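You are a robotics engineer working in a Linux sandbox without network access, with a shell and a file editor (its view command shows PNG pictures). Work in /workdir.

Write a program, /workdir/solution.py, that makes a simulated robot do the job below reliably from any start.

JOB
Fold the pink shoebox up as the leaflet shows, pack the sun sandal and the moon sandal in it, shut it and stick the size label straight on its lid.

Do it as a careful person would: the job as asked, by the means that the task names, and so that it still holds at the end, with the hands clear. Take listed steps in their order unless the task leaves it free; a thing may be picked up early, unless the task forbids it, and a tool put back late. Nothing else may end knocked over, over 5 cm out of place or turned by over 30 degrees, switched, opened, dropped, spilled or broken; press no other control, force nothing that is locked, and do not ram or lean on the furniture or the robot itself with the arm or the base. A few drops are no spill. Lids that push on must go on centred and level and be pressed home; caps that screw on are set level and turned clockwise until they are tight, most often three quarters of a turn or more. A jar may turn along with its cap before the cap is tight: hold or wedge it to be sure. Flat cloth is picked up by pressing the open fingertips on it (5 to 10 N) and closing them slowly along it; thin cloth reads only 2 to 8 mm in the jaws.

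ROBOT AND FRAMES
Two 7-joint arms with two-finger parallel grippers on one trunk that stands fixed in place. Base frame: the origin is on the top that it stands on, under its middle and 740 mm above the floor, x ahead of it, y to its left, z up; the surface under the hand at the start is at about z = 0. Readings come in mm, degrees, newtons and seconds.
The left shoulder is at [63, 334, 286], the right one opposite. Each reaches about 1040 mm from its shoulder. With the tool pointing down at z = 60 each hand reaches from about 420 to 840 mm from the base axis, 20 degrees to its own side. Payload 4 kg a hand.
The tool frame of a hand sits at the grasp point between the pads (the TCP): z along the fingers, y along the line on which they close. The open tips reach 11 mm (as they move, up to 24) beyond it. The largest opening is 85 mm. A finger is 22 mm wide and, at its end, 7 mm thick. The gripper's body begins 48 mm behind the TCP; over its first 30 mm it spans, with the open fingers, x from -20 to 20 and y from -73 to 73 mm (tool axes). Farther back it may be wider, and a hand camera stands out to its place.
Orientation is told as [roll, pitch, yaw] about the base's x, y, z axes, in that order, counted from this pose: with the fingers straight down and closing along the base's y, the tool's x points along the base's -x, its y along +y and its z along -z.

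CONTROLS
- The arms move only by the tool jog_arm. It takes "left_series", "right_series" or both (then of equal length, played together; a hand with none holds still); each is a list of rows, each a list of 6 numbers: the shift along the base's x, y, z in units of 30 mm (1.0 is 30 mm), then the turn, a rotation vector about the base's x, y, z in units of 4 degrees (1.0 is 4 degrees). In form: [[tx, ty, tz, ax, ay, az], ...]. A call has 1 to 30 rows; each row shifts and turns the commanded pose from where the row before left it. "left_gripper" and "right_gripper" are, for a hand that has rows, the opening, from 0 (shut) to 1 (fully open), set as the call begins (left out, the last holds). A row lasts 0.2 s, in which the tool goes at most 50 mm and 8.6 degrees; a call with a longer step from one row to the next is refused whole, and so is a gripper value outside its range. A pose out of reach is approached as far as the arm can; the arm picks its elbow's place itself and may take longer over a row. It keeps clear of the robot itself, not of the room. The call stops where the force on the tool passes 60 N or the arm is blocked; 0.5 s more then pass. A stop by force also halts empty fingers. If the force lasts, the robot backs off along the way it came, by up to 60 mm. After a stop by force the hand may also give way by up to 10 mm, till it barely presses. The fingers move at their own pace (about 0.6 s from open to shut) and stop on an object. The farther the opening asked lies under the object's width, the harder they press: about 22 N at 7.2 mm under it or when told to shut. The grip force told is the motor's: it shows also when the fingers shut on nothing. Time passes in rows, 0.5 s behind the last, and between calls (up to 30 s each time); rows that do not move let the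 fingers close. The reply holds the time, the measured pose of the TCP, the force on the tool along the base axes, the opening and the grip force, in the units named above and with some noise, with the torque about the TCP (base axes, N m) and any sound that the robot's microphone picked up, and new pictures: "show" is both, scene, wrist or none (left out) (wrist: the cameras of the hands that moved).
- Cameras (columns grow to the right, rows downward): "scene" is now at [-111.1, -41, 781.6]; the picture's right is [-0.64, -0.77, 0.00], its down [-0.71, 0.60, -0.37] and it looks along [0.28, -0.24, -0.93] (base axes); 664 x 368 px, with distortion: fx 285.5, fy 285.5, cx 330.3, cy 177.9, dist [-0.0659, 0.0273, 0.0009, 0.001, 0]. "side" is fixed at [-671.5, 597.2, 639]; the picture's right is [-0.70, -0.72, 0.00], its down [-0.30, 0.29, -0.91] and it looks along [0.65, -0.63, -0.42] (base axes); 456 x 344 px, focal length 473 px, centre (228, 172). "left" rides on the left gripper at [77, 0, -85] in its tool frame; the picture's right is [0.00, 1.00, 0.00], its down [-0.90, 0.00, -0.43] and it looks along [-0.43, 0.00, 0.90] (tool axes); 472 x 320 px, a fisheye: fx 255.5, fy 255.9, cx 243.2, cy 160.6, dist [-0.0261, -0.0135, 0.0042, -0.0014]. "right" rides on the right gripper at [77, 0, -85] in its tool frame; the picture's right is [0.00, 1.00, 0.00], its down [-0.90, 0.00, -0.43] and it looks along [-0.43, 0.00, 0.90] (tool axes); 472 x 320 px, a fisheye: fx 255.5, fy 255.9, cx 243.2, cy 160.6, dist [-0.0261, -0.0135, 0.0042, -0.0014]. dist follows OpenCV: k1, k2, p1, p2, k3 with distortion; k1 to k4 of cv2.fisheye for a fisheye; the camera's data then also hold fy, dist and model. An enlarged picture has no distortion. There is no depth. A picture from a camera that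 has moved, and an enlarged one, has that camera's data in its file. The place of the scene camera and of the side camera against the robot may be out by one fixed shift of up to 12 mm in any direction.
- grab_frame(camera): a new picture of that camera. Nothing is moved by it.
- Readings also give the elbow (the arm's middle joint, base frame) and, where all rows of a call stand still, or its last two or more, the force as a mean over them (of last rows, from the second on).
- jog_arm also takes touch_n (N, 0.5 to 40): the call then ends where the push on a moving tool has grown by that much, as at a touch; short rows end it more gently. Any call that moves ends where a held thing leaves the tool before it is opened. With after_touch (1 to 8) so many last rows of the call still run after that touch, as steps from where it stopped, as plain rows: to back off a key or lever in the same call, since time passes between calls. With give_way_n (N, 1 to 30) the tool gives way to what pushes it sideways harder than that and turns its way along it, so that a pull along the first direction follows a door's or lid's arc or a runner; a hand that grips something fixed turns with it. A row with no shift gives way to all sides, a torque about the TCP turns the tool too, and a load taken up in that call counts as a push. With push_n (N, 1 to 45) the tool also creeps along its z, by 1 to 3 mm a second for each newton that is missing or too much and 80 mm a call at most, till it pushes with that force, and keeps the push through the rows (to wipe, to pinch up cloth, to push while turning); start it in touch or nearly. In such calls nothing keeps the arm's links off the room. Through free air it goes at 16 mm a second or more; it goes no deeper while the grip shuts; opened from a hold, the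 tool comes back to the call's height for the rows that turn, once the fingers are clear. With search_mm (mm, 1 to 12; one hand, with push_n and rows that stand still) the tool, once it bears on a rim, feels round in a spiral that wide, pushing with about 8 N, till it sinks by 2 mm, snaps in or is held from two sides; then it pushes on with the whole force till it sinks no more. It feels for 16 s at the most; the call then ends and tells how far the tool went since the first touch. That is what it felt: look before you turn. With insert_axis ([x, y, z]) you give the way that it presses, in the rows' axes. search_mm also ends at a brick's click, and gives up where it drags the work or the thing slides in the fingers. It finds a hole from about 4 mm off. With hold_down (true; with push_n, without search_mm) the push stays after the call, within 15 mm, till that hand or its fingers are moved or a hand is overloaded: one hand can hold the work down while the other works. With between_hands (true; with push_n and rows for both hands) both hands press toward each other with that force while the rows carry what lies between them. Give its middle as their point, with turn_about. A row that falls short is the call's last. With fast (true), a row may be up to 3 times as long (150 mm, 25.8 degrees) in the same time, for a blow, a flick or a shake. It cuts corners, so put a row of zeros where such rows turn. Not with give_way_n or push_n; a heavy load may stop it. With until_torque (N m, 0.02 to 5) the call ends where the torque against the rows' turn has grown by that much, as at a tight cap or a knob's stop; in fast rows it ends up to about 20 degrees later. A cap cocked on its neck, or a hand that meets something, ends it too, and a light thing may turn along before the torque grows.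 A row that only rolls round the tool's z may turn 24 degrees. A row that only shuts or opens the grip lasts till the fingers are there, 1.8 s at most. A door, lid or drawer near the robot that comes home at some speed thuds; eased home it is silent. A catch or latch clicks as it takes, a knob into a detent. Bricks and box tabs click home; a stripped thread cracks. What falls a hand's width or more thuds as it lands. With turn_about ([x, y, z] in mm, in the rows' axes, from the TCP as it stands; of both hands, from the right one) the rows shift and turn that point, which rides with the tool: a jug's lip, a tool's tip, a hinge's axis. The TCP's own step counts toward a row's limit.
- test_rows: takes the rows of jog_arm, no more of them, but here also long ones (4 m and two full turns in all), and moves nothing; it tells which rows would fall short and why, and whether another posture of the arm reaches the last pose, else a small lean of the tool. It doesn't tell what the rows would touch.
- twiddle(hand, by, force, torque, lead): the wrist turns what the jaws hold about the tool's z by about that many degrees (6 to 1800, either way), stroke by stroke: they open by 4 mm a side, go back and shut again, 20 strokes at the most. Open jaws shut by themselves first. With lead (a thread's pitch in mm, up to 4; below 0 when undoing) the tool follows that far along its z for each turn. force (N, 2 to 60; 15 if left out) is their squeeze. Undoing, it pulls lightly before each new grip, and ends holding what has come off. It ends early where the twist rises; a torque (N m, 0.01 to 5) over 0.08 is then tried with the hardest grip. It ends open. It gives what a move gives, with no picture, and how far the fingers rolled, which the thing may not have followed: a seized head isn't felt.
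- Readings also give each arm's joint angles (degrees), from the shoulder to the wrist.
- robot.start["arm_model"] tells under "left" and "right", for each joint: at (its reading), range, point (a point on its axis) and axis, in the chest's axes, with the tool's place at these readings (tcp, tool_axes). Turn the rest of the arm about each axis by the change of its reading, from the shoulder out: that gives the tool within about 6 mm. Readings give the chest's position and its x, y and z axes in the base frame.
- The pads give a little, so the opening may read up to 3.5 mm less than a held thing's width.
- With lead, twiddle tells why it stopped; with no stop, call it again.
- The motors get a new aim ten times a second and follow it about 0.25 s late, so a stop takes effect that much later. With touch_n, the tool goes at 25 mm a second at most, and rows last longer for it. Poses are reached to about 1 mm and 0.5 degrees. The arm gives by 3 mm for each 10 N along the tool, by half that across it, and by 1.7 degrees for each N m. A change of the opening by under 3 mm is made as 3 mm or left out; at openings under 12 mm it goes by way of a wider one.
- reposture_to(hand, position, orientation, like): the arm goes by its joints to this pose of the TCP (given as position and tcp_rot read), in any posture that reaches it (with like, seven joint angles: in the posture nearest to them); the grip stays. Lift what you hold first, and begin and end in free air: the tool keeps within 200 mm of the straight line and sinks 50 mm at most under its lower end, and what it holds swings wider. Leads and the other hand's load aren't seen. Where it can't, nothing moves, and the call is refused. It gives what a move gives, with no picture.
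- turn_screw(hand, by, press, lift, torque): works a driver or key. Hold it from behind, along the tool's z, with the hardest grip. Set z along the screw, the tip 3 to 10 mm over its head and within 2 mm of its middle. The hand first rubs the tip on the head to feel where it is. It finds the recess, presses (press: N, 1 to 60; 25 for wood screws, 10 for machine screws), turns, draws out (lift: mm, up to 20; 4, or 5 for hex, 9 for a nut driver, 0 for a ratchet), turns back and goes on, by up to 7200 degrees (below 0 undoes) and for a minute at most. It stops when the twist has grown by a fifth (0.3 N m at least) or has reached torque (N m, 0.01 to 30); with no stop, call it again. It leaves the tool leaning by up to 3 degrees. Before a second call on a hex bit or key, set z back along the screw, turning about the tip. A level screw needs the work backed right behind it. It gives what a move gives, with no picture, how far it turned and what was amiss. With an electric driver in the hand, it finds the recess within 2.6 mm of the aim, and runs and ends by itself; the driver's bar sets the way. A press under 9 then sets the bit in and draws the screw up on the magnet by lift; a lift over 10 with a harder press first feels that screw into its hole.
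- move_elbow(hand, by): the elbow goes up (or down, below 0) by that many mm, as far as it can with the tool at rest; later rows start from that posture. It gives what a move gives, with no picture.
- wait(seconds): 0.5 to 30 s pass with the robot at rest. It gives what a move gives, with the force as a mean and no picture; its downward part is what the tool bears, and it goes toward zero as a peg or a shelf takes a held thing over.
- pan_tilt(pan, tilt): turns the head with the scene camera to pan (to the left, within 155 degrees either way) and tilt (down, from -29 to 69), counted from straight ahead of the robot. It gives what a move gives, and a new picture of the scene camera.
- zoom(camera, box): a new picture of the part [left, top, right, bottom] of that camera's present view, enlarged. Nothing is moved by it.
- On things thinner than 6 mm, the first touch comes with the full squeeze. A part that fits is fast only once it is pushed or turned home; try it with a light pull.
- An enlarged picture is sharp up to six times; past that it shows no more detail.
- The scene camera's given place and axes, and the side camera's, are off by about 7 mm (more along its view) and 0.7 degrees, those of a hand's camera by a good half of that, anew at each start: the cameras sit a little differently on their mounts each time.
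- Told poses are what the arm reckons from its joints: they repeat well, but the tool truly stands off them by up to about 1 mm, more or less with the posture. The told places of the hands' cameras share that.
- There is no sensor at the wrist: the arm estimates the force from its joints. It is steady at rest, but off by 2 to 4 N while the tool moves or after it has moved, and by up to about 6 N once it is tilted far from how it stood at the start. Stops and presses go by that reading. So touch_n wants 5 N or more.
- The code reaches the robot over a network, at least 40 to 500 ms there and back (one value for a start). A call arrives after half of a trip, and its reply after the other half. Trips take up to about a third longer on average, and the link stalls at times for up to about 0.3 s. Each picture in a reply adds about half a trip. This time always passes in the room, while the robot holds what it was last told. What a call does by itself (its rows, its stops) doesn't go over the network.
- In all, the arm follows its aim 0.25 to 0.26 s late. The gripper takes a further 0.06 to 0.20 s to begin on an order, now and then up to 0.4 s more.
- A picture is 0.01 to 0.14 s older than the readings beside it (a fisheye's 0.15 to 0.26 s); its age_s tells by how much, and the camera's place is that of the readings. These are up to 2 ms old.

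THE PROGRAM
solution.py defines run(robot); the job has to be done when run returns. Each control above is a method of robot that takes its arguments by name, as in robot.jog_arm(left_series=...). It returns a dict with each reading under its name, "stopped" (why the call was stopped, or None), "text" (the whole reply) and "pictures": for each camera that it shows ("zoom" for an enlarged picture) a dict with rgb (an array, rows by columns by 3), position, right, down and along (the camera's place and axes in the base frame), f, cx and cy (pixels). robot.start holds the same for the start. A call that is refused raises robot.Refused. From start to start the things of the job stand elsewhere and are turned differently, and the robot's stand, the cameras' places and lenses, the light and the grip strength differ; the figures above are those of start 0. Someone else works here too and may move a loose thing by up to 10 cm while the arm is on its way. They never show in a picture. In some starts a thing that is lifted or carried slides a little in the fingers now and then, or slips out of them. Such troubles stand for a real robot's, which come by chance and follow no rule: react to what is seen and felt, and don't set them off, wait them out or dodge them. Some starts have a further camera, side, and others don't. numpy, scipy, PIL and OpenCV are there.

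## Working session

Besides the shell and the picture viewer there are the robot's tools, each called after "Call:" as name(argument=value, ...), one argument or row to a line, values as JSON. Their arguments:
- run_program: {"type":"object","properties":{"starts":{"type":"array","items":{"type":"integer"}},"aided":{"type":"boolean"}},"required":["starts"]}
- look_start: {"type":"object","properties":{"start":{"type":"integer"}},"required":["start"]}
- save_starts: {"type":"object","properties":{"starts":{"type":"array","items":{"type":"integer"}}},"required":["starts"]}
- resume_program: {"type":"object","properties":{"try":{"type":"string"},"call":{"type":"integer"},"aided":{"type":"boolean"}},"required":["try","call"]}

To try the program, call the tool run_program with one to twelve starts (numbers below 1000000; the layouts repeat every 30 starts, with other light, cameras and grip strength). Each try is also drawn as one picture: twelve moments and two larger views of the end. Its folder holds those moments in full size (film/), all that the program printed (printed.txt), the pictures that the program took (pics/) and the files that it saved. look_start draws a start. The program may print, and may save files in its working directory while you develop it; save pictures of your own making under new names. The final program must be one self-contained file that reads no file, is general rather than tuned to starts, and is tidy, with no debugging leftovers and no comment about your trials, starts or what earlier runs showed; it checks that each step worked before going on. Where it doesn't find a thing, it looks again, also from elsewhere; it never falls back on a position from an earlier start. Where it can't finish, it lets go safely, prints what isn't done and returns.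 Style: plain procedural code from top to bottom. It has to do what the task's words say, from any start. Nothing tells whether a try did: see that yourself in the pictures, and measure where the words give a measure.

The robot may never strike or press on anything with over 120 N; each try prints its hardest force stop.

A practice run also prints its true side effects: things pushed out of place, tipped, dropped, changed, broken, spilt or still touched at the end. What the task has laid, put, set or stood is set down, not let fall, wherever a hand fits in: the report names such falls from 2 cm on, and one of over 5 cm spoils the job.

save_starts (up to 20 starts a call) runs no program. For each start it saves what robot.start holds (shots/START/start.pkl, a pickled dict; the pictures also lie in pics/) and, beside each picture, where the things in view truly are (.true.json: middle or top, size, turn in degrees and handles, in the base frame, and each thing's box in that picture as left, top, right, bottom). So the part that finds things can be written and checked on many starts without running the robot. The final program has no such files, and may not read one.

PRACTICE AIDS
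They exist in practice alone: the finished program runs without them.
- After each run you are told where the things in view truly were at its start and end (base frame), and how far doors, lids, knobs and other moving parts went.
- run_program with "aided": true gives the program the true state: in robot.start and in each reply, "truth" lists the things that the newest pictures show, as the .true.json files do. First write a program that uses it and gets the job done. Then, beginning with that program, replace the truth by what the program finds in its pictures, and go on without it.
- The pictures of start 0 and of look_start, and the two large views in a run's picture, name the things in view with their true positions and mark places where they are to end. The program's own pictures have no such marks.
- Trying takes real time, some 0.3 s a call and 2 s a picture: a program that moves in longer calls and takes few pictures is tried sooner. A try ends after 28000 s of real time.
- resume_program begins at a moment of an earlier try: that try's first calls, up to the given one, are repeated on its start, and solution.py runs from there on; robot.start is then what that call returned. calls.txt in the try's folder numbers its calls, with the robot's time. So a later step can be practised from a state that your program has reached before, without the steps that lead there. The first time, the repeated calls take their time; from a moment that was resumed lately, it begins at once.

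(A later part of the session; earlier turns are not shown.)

```bash
cd /workdir && wc -l src/*.py dev/*.py && cat mk.sh dry.sh lg.sh
```

```text
   192 src/a_geo.py
   404 src/b_arm.py
   192 src/c_fit.py
   162 src/c_look.py
   285 src/c_see.py
   393 src/d_fold.py
   213 src/d_place.py
   126 src/e_pack.py
   136 src/e_shift.py
    92 src/f_label.py
    66 src/g_main.py
   100 dev/base.py
    19 dev/cam.py
    18 dev/col.py
    14 dev/col2.py
    58 dev/collect.py
    45 dev/dry.py
    49 dev/e1.py
    26 dev/e2.py
    49 dev/e_label.py
    48 dev/fake.py
    33 dev/fit.py
    49 dev/kin.py
    30 dev/maps.py
    49 dev/off.py
   125 dev/stub.py
    20 dev/t1.py
     9 dev/t2.py
    18 dev/t3.py
    13 dev/t4.py
     7 dev/t5.py
    15 dev/t6.py
     8 dev/t7.py
     7 dev/t8.py
    11 dev/t9.py
    59 dev/truth.py
  3140 total
#!/bin/bash
# ./mk.sh 'TRUST=1; UNTIL=("wing1",)'   -> dev build
cd /workdir; for f in a_geo b_arm c_see c_fit c_look d_place d_fold e_shift e_pack f_label g_main; do [ -f src/$f.py ] && { cat src/$f.py; echo; echo; }; done > solution.py; cat dev/stub.py >> solution.py; echo "$1" >> solution.py; python3 -c "import ast;ast.parse(open('solution.py').read())"
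#!/bin/bash
cd /workdir; export OPENBLAS_NUM_THREADS=1 OMP_NUM_THREADS=1
echo "$@" | xargs -n1 -P2 python3 dev/dry.py 2>&1 | cut -c1-220
#!/bin/bash
# ./lg.sh run [from-pattern] : condensed log
sed -n "/${2:-.}/,\$p" /workdir/runs/$1/log.txt | sed "s/| err \[ *-\?0\. *-\?0\. *-\?0\. *\]//; s/array(//; s/('true', /T/; s/('inbox', /B/; s/[ ']*False$//; s/'//g; s/, /,/g; s/  */ /g" | grep -v '^ look[0-9]* \[[-0-9,]*\] *$' | cut -c1-${3:-150}
```

```bash
cd /workdir && cat src/a_geo.py src/b_arm.py
```

```text
"""Fold the pink shoebox, pack the two sandals, shut the lid and stick the size label on it.

Lengths are in mm and angles in degrees. A pose is a pair (position, axes as columns).
The box's own frame has u along the front wall, v toward the lid's hinge and z up.
"""
import itertools
from functools import partial

import cv2
import numpy as np
from scipy import ndimage, sparse
from scipy.spatial import KDTree
from scipy.spatial.transform import Rotation

# Everything that is known so far: the robot, its last readings and what has been seen.
WORLD = {}

X, Y, Z = np.eye(3)
HANDS = ('left', 'right')
OTHER = {'left': 'right', 'right': 'left'}


# ---------------------------------------------------------------- geometry

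def vec(*values):
    return np.array(values, float)


def unit(v):
    return np.asarray(v, float) / np.linalg.norm(v)


def sin(angle):
    return np.sin(np.radians(angle))


def cos(angle):
    return np.cos(np.radians(angle))


def wrap(angle):
    return (angle + 180) % 360 - 180


def heading(v):
    return float(np.degrees(np.arctan2(v[1], v[0])))


def yaw_of(pose):
    return heading(pose[1][:, 0])


def turn(axis, angle):
    return cv2.Rodrigues(unit(axis) * np.radians(angle))[0]


def angle_between(a, b):
    return float(np.degrees(np.arccos(np.clip((np.sum(a * b) - 1) / 2, -1, 1))))


def level_pose(x, y, yaw, z=0.0):
    return vec(x, y, z), turn(Z, yaw)


def compose(a, b):
    return a[0] + a[1] @ b[0], a[1] @ b[1]


def inverse(a):
    return -a[1].T @ a[0], a[1].T


def place(pose, points):
    return pose[0] + np.asarray(points, float) @ pose[1].T


def shifted(pose, by):
    return pose[0] + by, pose[1]


def backed(pose, by):
    """The tool pose drawn back along the fingers."""
    return pose[0] - by * pose[1][:, 2], pose[1]


def swung(point, axis, angle):
    """The motion that turns things about an axis through a point."""
    axes = turn(axis, angle)
    return point - axes @ point, axes


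def blend(a, b, share):
    twist = Rotation.from_matrix(b[1] @ a[1].T).as_rotvec()
    return a[0] + share * (b[0] - a[0]), Rotation.from_rotvec(share * twist).as_matrix() @ a[1]


def strayed(a, b, outline):
    """How far the corners of an outline in one pose are, at the most, from where they are in another."""
    return np.linalg.norm(place(a, at_height(outline, 0)) - place(b, at_height(outline, 0)), axis=1).max()


def rectangle(x0, x1, y0, y1):
    return np.array([(x0, y0), (x1, y0), (x1, y1), (x0, y1)], float)


def at_height(outline, z):
    return np.c_[outline, np.full(len(outline), z)]


def outward_normals(outline):
    edges = np.roll(outline, -1, 0) - outline
    normals = np.c_[edges[:, 1], -edges[:, 0]] / np.linalg.norm(edges, axis=1)[:, None]
    return normals * np.sign(np.sum(normals * (outline - outline.mean(0)), 1))[:, None]


def prism(pose, outline, low, high):
    """A solid: a convex outline in the pose's x-y plane, drawn out along its z."""
    outline = np.asarray(outline, float)
    normals = outward_normals(outline)
    planes = np.vstack([at_height(normals, 0), Z]) @ pose[1].T
    offsets = np.r_[np.sum(normals * outline, 1), (low + high) / 2] + planes @ pose[0]
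    return {'pose': pose, 'outline': outline, 'half': float(high - low) / 2,
            'planes': np.float32(planes), 'offsets': np.float32(offsets[:, None])}


def distance_to(solid, points):
    beyond = solid['planes'] @ np.asarray(points, np.float32).reshape(-1, 3).T - solid['offsets']
    side, cap = beyond[:-1].max(0), np.abs(beyond[-1]) - solid['half']
    outside = np.sqrt(np.maximum(side, 0) ** 2 + np.maximum(cap, 0) ** 2)
    return (outside + np.minimum(np.maximum(side, cap), 0)).reshape(points.shape[:-1])


ORIGIN = level_pose(0, 0, 0)


# ---------------------------------------------------------------- the blank

CARD = 1.6
WALL_V, WALL_TOP, SIDE_U, EAR_U, WING_U = 60.0, 128.0, 88.2, 86.0, 80.0
ROLL_U, INNER_U, INNER_END, TUCK_V, TUCK_END = 156.3, 161.0, 227.5, 245.7, 309.0


def blank_panels():
    """Each panel's parent, a point on its crease, the crease's axis and its outline when flat."""
    panels = {
        'base': (None, (0, 0), X, rectangle(-SIDE_U, SIDE_U, -WALL_V, WALL_V)),
        'front': ('base', (0, -WALL_V), -X, rectangle(-EAR_U, EAR_U, -127.6, -WALL_V)),
        'back': ('base', (0, WALL_V), X, rectangle(-EAR_U, EAR_U, WALL_V, WALL_TOP)),
        'lid': ('back', (0, WALL_TOP), X, rectangle(-WING_U, WING_U, WALL_TOP, TUCK_V)),
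        'tuck': ('lid', (0, TUCK_V), X,
                 [(-76, TUCK_V), (76, TUCK_V), (76, 289), (70, 303), (56, TUCK_END),
                  (-56, TUCK_END), (-70, 303), (-76, 289)]),
    }
    ear = np.array([(EAR_U, 62), (137.5, 62), (141.5, 66), (141.5, 111), (117.5, 125), (EAR_U, 126.5)])
    wing = np.array([(WING_U, 131.5), (88, 132.5), (98, 136.5), (110, 143.5), (124, 158),
                     (139.6, 180.5), (139.6, 221), (WING_U, 242)])
    inner = np.array([(INNER_U, -58), (INNER_END, -55), (INNER_END, 55), (INNER_U, 58)])
    for side in (1, -1):
        axis = -side * Y
        panels['front ear', side] = ('front', (side * EAR_U, 0), axis, ear * (side, -1))
        panels['back ear', side] = ('back', (side * EAR_U, 0), axis, ear * (side, 1))
        panels['outer', side] = ('base', (side * SIDE_U, 0), axis,
                                 rectangle(SIDE_U, ROLL_U, -61, 61) * (side, 1))
        panels['rim', side] = (('outer', side), (side * ROLL_U, 0), axis,
                               rectangle(ROLL_U, INNER_U, -58, 58) * (side, 1))
        panels['inner', side] = (('rim', side), (side * INNER_U, 0), axis, inner * (side, 1))
        panels['wing', side] = ('lid', (side * WING_U, 0), axis, wing * (side, 1))
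    return {name: (parent, vec(*point, CARD / 2), axis, np.array(outline, float))
            for name, (parent, point, axis, outline) in panels.items()}


PANELS = blank_panels()


def panel_poses(folds, pose=ORIGIN):
    """For each panel, the motion from where it lies in the flat blank to where it is."""
    poses = {'base': pose}
    for name, (parent, point, axis, _) in PANELS.items():
        if parent:
            poses[name] = compose(poses[parent], swung(point, axis, folds[name]))
    return poses


def box_solids(changes=None, but=()):
    """The panels that stand off the table, as they are or with some folds changed."""
    if 'box' not in WORLD:
        return []
    poses = panel_poses({**WORLD['folds'], **(changes or {})}, WORLD['box'])
    return [prism(poses[name], PANELS[name][3], 0, CARD) for name in PANELS
            if name not in but and place(poses[name], at_height(PANELS[name][3], 0))[:, 2].max() > 6]


# ---------------------------------------------------------------- the arms

SIDE = {'left': 1, 'right': -1}
SHOULDER = {'left': vec(60, 330, 285.7), 'right': vec(60, -330, 285.7)}
UPPER_ARM, FOREARM, HAND = 420.8, 314.4, 309.5
JOINT_HIGH = vec(175, 126, 175, 145, 175, 117, 175)
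JOINT_LOW = vec(-175, -126, -175, 12, -175, -117, -175)
DOWN = np.diag([-1.0, 1.0, -1.0])
HEAD = vec(-110, 0, 790)
MAST = [prism(ORIGIN, [(52 * cos(a), 52 * sin(a)) for a in range(0, 360, 45)], 0, 85),
        prism(ORIGIN, rectangle(-120, 75, -34, 34), 80, 115),
        prism((vec(-5, 0, 100), turn(Y, -12)), rectangle(-25, 25, -25, 25), 0, 720),
        prism(ORIGIN, rectangle(-260, -50, -105, 105), 730, 950)]
FINGER_BALLS, HAND_BALLS = 4, 20
BULK = [0, 6, 7, 10, 11, 13, 14, 15, 17, 19, 21, 23]
CLUTTER_TOP = 75.0


def tip_reach(opening):
    """How far the fingertips stand beyond the TCP."""
    return np.sqrt(57.5 ** 2 - (opening / 2 - 5.7) ** 2) - 33.0


def tool_axes(along, across):
    """Tool axes with the fingers pointing along one direction and closing across another."""
    z = unit(along)
    y = unit(across - z * (across @ z))
    return np.c_[np.cross(y, z), y, z]


def tip_at(point, axes, opening=0.0, x=0.0, y=0.0):
    """The tool pose that puts a spot on the end of the fingers at a point."""
    return point - axes @ vec(x, y, tip_reach(opening)), axes


def hand_balls(opening):
    """Balls (x, y, z, radius) in the tool frame that cover the hand, the fingers first."""
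    pairs = [(0, opening / 2 + 2, 10, 12), (0, opening / 2 + 8, -15, 15), (0, opening / 4 + 30, -42, 18),
             (0, 50, -66, 21), (0, 22, -88, 25), (58, 28, -155, 27)]
    singles = [(0, 0, -74, 22), (0, 0, -124, 41), (-42, 0, -103, 23), (82, 0, -101, 21),
               (0, 0, -170, 40), (0, 0, -215, 40), (0, 0, -260, 48), (0, 0, -HAND, 58)]
    return np.array([(x, s * y, z, r) for x, y, z, r in pairs for s in (1, -1)] + singles, float)


def about_z(a):
    c, s, o = np.cos(a), np.sin(a), np.zeros_like(a)
    return np.stack([c, -s, o, s, c, o, o, o, o + 1], -1).reshape(np.shape(a) + (3, 3))


def about_y(a):
    c, s, o = np.cos(a), np.sin(a), np.zeros_like(a)
    return np.stack([c, o, s, o, o + 1, o, -s, o, c], -1).reshape(np.shape(a) + (3, 3))


def forward(hand, joints):
    """Elbow, wrist, TCP, tool axes and joint axes for any number of postures."""
    s, a = SIDE[hand], np.radians(joints)
    frames = [about_z(-s * a[..., 0])]
    for i in range(1, 7):
        frames.append(frames[-1] @ (about_y(a[..., i]) if i % 2 else about_z(s * a[..., i])))
    elbow = SHOULDER[hand] + UPPER_ARM * frames[1][..., 2]
    wrist = elbow + FOREARM * frames[3][..., 2]
    spindles = [f[..., 1] if i % 2 else (s if i else -s) * f[..., 2] for i, f in enumerate(frames)]
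    return elbow, wrist, wrist + HAND * frames[6][..., 2], frames[6] * (-1, -1, 1), np.stack(spindles, -2)


def postures(hand, position, axes, twist, flip):
    """Joint angles for tool poses, given the upper arm's twist and the way the wrist bends."""
    s = SIDE[hand]
    w = position - HAND * axes[..., 2] - SHOULDER[hand]
    a4 = np.arccos(np.clip((np.sum(w * w, -1) - UPPER_ARM ** 2 - FOREARM ** 2)
                           / (2 * UPPER_ARM * FOREARM), -1, 1))
    a3 = np.full_like(a4, s * np.radians(twist))
    x, y = FOREARM * np.sin(a4) * np.cos(a3), FOREARM * np.sin(a4) * np.sin(a3)
    z = UPPER_ARM + FOREARM * np.cos(a4)
    a2 = np.arccos(np.clip(w[..., 2] / np.hypot(x, z), -1, 1)) - np.arctan2(x, z)
    a1 = np.arctan2(w[..., 1], w[..., 0]) - np.arctan2(y, x * np.cos(a2) + z * np.sin(a2))
    rest = np.swapaxes(about_z(a1) @ about_y(a2) @ about_z(a3) @ about_y(a4), -1, -2) @ (axes * (-1, -1, 1))
    a5 = np.arctan2(flip * rest[..., 1, 2], flip * rest[..., 0, 2])
    a6 = flip * np.arccos(np.clip(rest[..., 2, 2], -1, 1))
    a7 = np.arctan2(flip * rest[..., 2, 1], -flip * rest[..., 2, 0])
    return wrap(np.degrees(np.stack([-s * a1, a2, s * a3, a4, s * a5, a6, s * a7], -1)))


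def follow(hand, joints, position, axes):
    """The postures that small jogs to these poses lead to, and by how much they miss them."""
    for _ in range(2):
        elbow, wrist, tcp, now, spindles = forward(hand, joints)
        pivots = np.stack([np.broadcast_to(SHOULDER[hand], tcp.shape)] * 3 + [elbow] + [wrist] * 3, 1)
        jacobian = np.concatenate([np.cross(spindles, tcp[:, None] - pivots) / 300, spindles], 2)
        error = np.c_[(position - tcp) / 300, np.cross(now, axes, axis=1).sum(2) / 2]
        square = np.swapaxes(jacobian, 1, 2) @ jacobian + 1e-4 * np.eye(6)
        joints = joints + np.degrees(jacobian @ np.linalg.solve(square, error[..., None]))[..., 0]
    return joints, 300 * np.linalg.norm(error, axis=1)


def arm_balls(hand, joints, opening=85.0):
    """Centres and radii of balls that cover the hand, the arm and what the hand carries."""
    elbow, wrist, tcp, axes, _ = forward(hand, joints)
    local = np.vstack([hand_balls(opening), WORLD['load'][hand]])
    riding = tcp[..., None, :] + local[:, :3] @ np.swapaxes(axes, -1, -2)
    links = [wrist + share * (elbow - wrist) for share in (0.25, 0.5, 0.75, 1)]
    links += [elbow + share * (SHOULDER[hand] - elbow) for share in (0.2, 0.4, 0.6, 0.8, 1)]
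    links += [np.broadcast_to(SHOULDER[hand] - drop * Z, tcp.shape) for drop in (70, 130, 190, 250)]
    centres = np.concatenate([riding[..., :HAND_BALLS, :], np.stack(links, -2), riding[..., HAND_BALLS:, :]], -2)
    radii = np.r_[local[:HAND_BALLS, 3], 45, 46, 52, 68, 56, 50, 50, 56, 66, 54, 52, 52, 52, local[HAND_BALLS:, 3]]
    return centres, radii


def gap_between(a, b):
    """The least gap between each set of balls in a and all the balls in b."""
    ours, others = np.float32(a[0]).reshape(-1, 3), np.float32(b[0]).reshape(-1, 3)
    gaps = -2 * others @ ours.T + np.sum(ours ** 2, 1) + np.sum(others ** 2, 1)[:, None]
    gaps = np.sqrt(np.abs(gaps)) - np.resize(np.float32(b[1]), (len(others), 1))
    return (gaps.min(0).reshape(a[0].shape[:-1]) - a[1]).min(-1)


def free_space(points, mast=MAST):
    """How far points are from the mast, the room and the things on the table."""
    points = np.float32(points)
    cells = np.clip(cell_of(points) + 0.5, 0, len(GRID) - 1).astype(int)
    room = np.hypot(WORLD['elbow room'][cells[..., 1], cells[..., 0]], np.maximum(points[..., 2] - CLUTTER_TOP, 0))
    for solid in mast + list(WORLD['solids'].values()):
        room = np.minimum(room, distance_to(solid, points))
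    return room


def beside_post(hand, points):
    """How far points are from the post that an arm stands on."""
    off = points - SHOULDER[hand]
    return np.sqrt(off[..., 0] ** 2 + off[..., 1] ** 2 + np.maximum(off[..., 2], 0) ** 2) - 58


def clearance(hand, balls, card, fingers_touch):
    """The least room that each posture leaves; card may be passed more closely than hard things."""
    centres, radii = np.float32(balls[0]), np.float32(balls[1])
    loose, far = np.r_[:HAND_BALLS + 7, HAND_BALLS + 13:len(radii)], np.r_[:HAND_BALLS, HAND_BALLS + 13:len(radii)]
    room = np.minimum((beside_post(hand, centres[..., far, :]) - radii[far]).min(-1),
                      (beside_post(OTHER[hand], centres[..., loose, :]) - radii[loose]).min(-1) - 8)
    body = slice(FINGER_BALLS, HAND_BALLS + 4)
    room = np.minimum(room, (centres[..., body, 2] - radii[body]).min(-1) + 8)
    room = np.minimum(room, (free_space(centres[..., loose, :]) - radii[loose]).min(-1))
    if len(WORLD['load'][hand]):
        room = np.minimum(room, 10 - distance_to(WORLD['table'], centres[..., HAND_BALLS + 13:, :]).max(-1))
    near = np.r_[FINGER_BALLS if fingers_touch else 0:HAND_BALLS + 2, HAND_BALLS + 13:len(radii)]
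    for solid in card:
        room = np.minimum(room, (distance_to(solid, centres[..., near, :]) - radii[near]).min(-1) + 12)
    return room


# ---------------------------------------------------------------- moving

def note(reply):
    if 'left_position' in reply:
        WORLD['reading'] = reply
    WORLD['clicks'] += any(line.startswith('heard') and 'click' in line for line in reply.get('text', '').split('\n'))
    return reply


def reading(hand, name):
    return np.array(WORLD['reading'][f'{hand}_{name}'], float)


def tool_pose(hand):
    axes = Rotation.from_euler('xyz', reading(hand, 'tcp_rot'), degrees=True).as_matrix() @ DOWN
    return reading(hand, 'position'), axes


def pause(seconds):
    note(WORLD['robot'].wait(seconds=seconds))


def jog_rows(start, poses, step):
    rows = []
    for pose in poses:
        shift = pose[0] - start[0]
        twist = np.degrees(Rotation.from_matrix(pose[1] @ start[1].T).as_rotvec())
        count = int(max(np.linalg.norm(shift) / step, np.linalg.norm(twist) / 8)) + 1
        rows += [(np.r_[shift / 30, twist / 4] / count, blend(start, pose, (i + 1) / count)) for i in range(count)]
        start = pose
    return rows


def move(hand, poses, step=25.0, opening=None, **options):
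    """Jog a hand through poses, by at most step mm a row. Returns why it stopped early, if it did."""
    rows = jog_rows(WORLD['aim'][hand], poses, step)
    grip = {} if opening is None else {f'{hand}_gripper': opening / 85}
    while rows:
        series = {f'{hand}_series': [row.tolist() for row, _ in rows[:30]]}
        stopped = note(WORLD['robot'].jog_arm(**series, **grip, **options))['stopped']
        grip = {}
        if stopped:
            WORLD['aim'][hand] = tool_pose(hand)
            if 'held thing' not in stopped or len(WORLD['load'][hand]):
                return stopped
            done = int(np.argmin([np.linalg.norm(pose[0] - tool_pose(hand)[0]) for _, pose in rows[:30]]))
            rows = jog_rows(WORLD['aim'][hand], [pose for _, pose in rows[min(done + 1, len(rows) - 1):]], 45)
        else:
            WORLD['aim'][hand], rows = rows[:30][-1][1], rows[30:]
    if np.linalg.norm(WORLD['aim'][hand][0] - tool_pose(hand)[0]) > 20:
        WORLD['aim'][hand] = tool_pose(hand)
        return 'it fell short'
    return None


def set_opening(hand, opening):
    move(hand, [WORLD['aim'][hand]], opening=opening)


def joint_span(a, b):
    return np.abs((b - a) * (1.5, 1.5, 1, 1, 0.6, 0.8, 0.5)).max(-1)


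def elbow_room(hand, joints, blocker):
    """How far the arm, as it is now, would be from everything in each of some postures."""
    balls = arm_balls(hand, joints, float(reading(hand, 'opening')))
    return np.minimum(clearance(hand, balls, box_solids(), False), gap_between(balls, blocker))


def free_legs(hand, starts, ends, blocker, margin):
    """Which straight joint-space legs keep the margin from everything."""
    starts, ends = np.broadcast_arrays(np.atleast_2d(starts), np.atleast_2d(ends))
    free = np.ones(len(starts), bool)
    for count in (7, int(joint_span(starts, ends).max() / 4) + 3):
        if free.any():
            joints = starts[free, None] + np.linspace(0, 1, count)[1:, None] * (ends - starts)[free, None]
            free[free] = elbow_room(hand, joints, blocker).min(1) > margin
    return free


def route(hand, start, goal, other_joints, apart):
    """Postures that lead from start to goal past everything, or None."""
    if joint_span(start, goal) < 0.5:
        return []
    blocker = arm_balls(OTHER[hand], other_joints, float(reading(OTHER[hand], 'opening')))
    ends = arm_balls(hand, np.array([start, goal]), float(reading(hand, 'opening')))
    gaps = gap_between(ends, blocker)
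    room = np.minimum(clearance(hand, ends, box_solids(), False), gaps)
    if room[1] < 0 or gaps[1] < apart:
        return None
    margin = min(25.0, room.min() - 3)
    if free_legs(hand, start, goal, blocker, margin)[0]:
        return [goal]
    random, trees = WORLD['random'], ([[start]], [[goal]])
    for spread in (12, 25, 40, 40, 55, 55):
        vias = start + random.uniform(0, 1, (500, 1)) * (goal - start) + random.normal(0, spread, (500, 7))
        vias = np.clip(vias - vec(0, spread / 2, 0, spread / 2, 0, 0, 0), JOINT_LOW + 8, JOINT_HIGH - 8)
        vias = vias[(vias[:, 1] > -40) & (np.abs(vias[:, 5]) > 12) & (elbow_room(hand, vias, blocker) > margin + 10)]
        vias = vias[np.argsort(joint_span(start, vias) + joint_span(vias, goal))[:80]]
        out, back = (branches(hand, tree, vias, blocker, margin) for tree in trees)
        for i in sorted(set(out) & set(back), key=lambda i: (len(out[i] + back[i]), i))[:1]:
            return out[i][1:] + back[i][-2::-1]
    return None


def branches(hand, tree, vias, blocker, margin):
    """Grow a tree of paths to postures, from its root or else from its nearest end. Returns the new paths by posture."""
    nearest, paths = joint_span(vias[:, None], np.array([path[-1] for path in tree])).argmin(1), {}
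    for origins in (nearest, 0 * nearest)[:1 + nearest.any()]:
        free = free_legs(hand, np.array([tree[i][-1] for i in origins]), vias, blocker, margin) if len(vias) else []
        paths.update({i: tree[origins[i]] + [vias[i]] for i in np.nonzero(free)[0]})
    tree += paths.values()
    return paths


def reposture(hand, start, goal):
    """Go along a straight joint-space leg, in pieces over which the tool keeps near a line. Returns whether it arrived."""
    track = forward(hand, start + np.linspace(0, 1, 11)[:, None] * (goal - start))[2]
    bulge = np.linalg.norm(track - np.linspace(track[0], track[-1], 11), axis=1).max()
    if bulge < 110 and track[:, 2].min() > min(track[0, 2], track[-1, 2]) - 30:
        position, axes = forward(hand, goal)[2:4]
        orientation = Rotation.from_matrix(axes @ DOWN).as_euler('xyz', degrees=True)
        try:
            stopped = note(WORLD['robot'].reposture_to(hand=hand, position=position.tolist(),
                                                       orientation=orientation.tolist(), like=goal.tolist()))['stopped']
            WORLD['aim'][hand] = tool_pose(hand) if stopped else (position, axes)
            return not stopped
        except WORLD['robot'].Refused:
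            if joint_span(start, goal) < 30:
                return False
    return reposture(hand, start, (start + goal) / 2) and reposture(hand, (start + goal) / 2, goal)


def rests(hand):
    """Ways for a hand that has nothing to do: stay, or wait high up and out of the head's view."""
    now = reading(hand, 'joint angles')
    joints = np.array([now] + [(swing, lean, 0, bend, 0, min(110, 180 - lean - bend), np.clip(now[6], -150, 150))
                               for swing in range(-160, 161, 20) for lean, bend in ((5, 90), (20, 70), (-15, 95))])
    centres, radii = arm_balls(hand, joints)
    room = clearance(hand, (centres, radii), box_solids(), False)
    costs = 0.15 * joint_span(now, joints) + np.maximum(0, 60 - room)
    costs[0] = 0
    if 'box' in WORLD:
        sight = np.linspace(HEAD, WORLD['box'][0], 10), np.linspace(0, 200, 10)
        costs += 0.5 * np.maximum(0, -gap_between((centres[:, :HAND_BALLS + 7], radii[:HAND_BALLS + 7]), sight))
    return [{'hand': hand, 'joints': joints[i], 'balls': (centres[i:i + 1], radii), 'cost': costs[i]}
            for i in np.argsort(costs) if i == 0 or room[i] > 25]


def itinerary(goals):
    """Legs that bring both arms to their goal postures, one arm at a time, or None."""
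    orders = [[(hand, goals[hand]), (OTHER[hand], goals[OTHER[hand]])] for hand in HANDS]
    for hand in HANDS:
        busy = arm_balls(OTHER[hand], np.linspace(reading(OTHER[hand], 'joint angles'), goals[OTHER[hand]], 6))
        aside = [rest['joints'] for rest in rests(hand) if gap_between(rest['balls'], busy).min() > 70]
        orders += [[(hand, joints), (OTHER[hand], goals[OTHER[hand]]), (hand, goals[hand])] for joints in aside[:1]]
    for order in orders:
        now, legs = {hand: reading(hand, 'joint angles') for hand in HANDS}, []
        for hand, goal in order:
            settled = joint_span(now[OTHER[hand]], goals[OTHER[hand]]) < 0.5
            stops = route(hand, now[hand], goal, now[OTHER[hand]], 0 if settled else 45)
            if stops is None:
                break
            legs += [(hand, a, b) for a, b in zip([now[hand]] + stops, stops)]
            now[hand] = goal
        else:
            return legs
    return None


def way(poses, opening=0.0, cost=0.0, hands=HANDS, touch=True, **details):
    """One manner of doing a stroke: the tool poses from its start in free air to its end."""
    return {'poses': poses, 'opening': opening, 'cost': cost, 'hands': hands, 'touch': touch, **details}


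def evenly(poses, count):
    """Positions and axes at even steps along a list of poses."""
    positions = np.array([pose[0] for pose in poses + poses[-1:]])
    turns = Rotation.from_matrix(np.array([pose[1] for pose in poses + poses[-1:]]))
    twists = (turns[1:] * turns[:-1].inv()).as_rotvec()
    lengths = np.linalg.norm(np.diff(positions, axis=0), axis=1) + 200 * np.linalg.norm(twists, axis=1) + 1e-6
    marks = np.interp(np.linspace(0, lengths.sum(), count), np.r_[0, np.cumsum(lengths)], np.arange(len(positions)))
    index = np.minimum(marks.astype(int), len(poses) - 1)
    share = (marks - index)[:, None]
    return (positions[index] + share * (positions[index + 1] - positions[index]),
            (Rotation.from_rotvec(share * twists[index]) * turns[index]).as_matrix())


def options(hand, ways, frame, card, from_here=False):
    """The ways that this hand can go through, each with a posture to start in, the best first."""
    ways = [w for w in ways if hand in w['hands']]
    if not ways:
        return []
    count = int(np.clip(max(len(jog_rows(w['poses'][0], w['poses'], 30)) for w in ways[:3]), 3, 70))
    tracks = [evenly([compose(frame, pose) for pose in w['poses']], count) for w in ways]
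    positions, axes = np.array([t[0] for t in tracks]), np.array([t[1] for t in tracks])
    now = reading(hand, 'joint angles')
    seeds = [np.tile(now, (len(ways), 1))] if from_here else [
        postures(hand, positions[:, 0], axes[:, 0], twist, flip)
        for twist in (0, 30, -30, 65, -65) for flip in (1, -1)]
    index, joints = np.tile(np.arange(len(ways)), len(seeds)), np.concatenate(seeds)[:, None]
    for i in range(count):
        reached, miss = follow(hand, joints[:, -1], positions[index, i], axes[index, i])
        good = ((miss < 10) & (np.abs(reached - joints[:, -1]).max(1) < 35)
                & np.all((reached > JOINT_LOW + 2) & (reached < JOINT_HIGH - 2), 1))
        index, joints = index[good], np.concatenate([joints, reached[:, None]], 1)[good]
        if not len(index):
            return []
    joints = joints[:, 1:]
    centres, radii = arm_balls(hand, joints, ways[0]['opening'])
    room = clearance(hand, (centres, radii), card, ways[0]['touch']).min(1)
    slack = np.minimum(joints - JOINT_LOW, JOINT_HIGH - joints).min(1)
    costs = (np.array([w['cost'] for w in ways])[index] + np.maximum(0, 35 - room)
             + np.maximum(0, vec(15, 15, 15, 6, 25, 12, 25) - slack).sum(1) + 0.1 * np.abs(joints[:, 0, 2])
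             + np.maximum(0, 20 - np.abs(joints[..., 5]).min(1)) + 0.06 * joint_span(now, joints[:, 0]))
    return [{**ways[index[i]], 'hand': hand, 'joints': joints[i, 0], 'last': joints[i, -1], 'room': room[i],
             'balls': (centres[i], radii), 'cost': costs[i]} for i in np.argsort(costs) if room[i] > 8]


def pairings(ways, helps=None, frame=ORIGIN, card=None, help_card=None):
    """Pairs of a way for one hand and a way for the other that keep clear of each other, the best first."""
    card = box_solids() if card is None else card
    found = []
    for hand in HANDS:
        works = options(hand, ways, frame, card)[:60]
        if not works:
            continue
        helpers = rests(OTHER[hand]) if helps is None else options(
            OTHER[hand], helps, frame, card if help_card is None else help_card)[:250]
        if not helpers:
            continue
        middles = np.array([h['balls'][0][len(h['balls'][0]) // 2, BULK] for h in helpers]), helpers[0]['balls'][1][BULK]
        for work in works:
            if len(found) > 5 and work['cost'] + helpers[0]['cost'] > sorted(f[0] for f in found)[5]:
                break
            rough = gap_between(middles, (work['balls'][0][::3, BULK], work['balls'][1][BULK]))
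            ranks = np.array([h['cost'] for h in helpers]) + np.maximum(0, 45 - rough)
            for i in [i for i in np.argsort(ranks) if rough[i] > 12][:4]:
                gap = gap_between(helpers[i]['balls'], work['balls']).min()
                if gap > 12:
                    found.append((work['cost'] + helpers[i]['cost'] + max(0, 45 - gap), work, helpers[i]))
                    break
    return sorted(found, key=lambda pairing: pairing[0])


def get_ready(found):
    """Bring both hands to the start of the best pairing that can be reached. Returns its two ways."""
    for _, work, helper in found[:1] + found[:6]:
        legs = itinerary({w['hand']: w['joints'] for w in (work, helper)})
        if legs is not None and all(reposture(*part) for part in legs):
            return work, helper
    raise RuntimeError('the hands find no way to the work')
```

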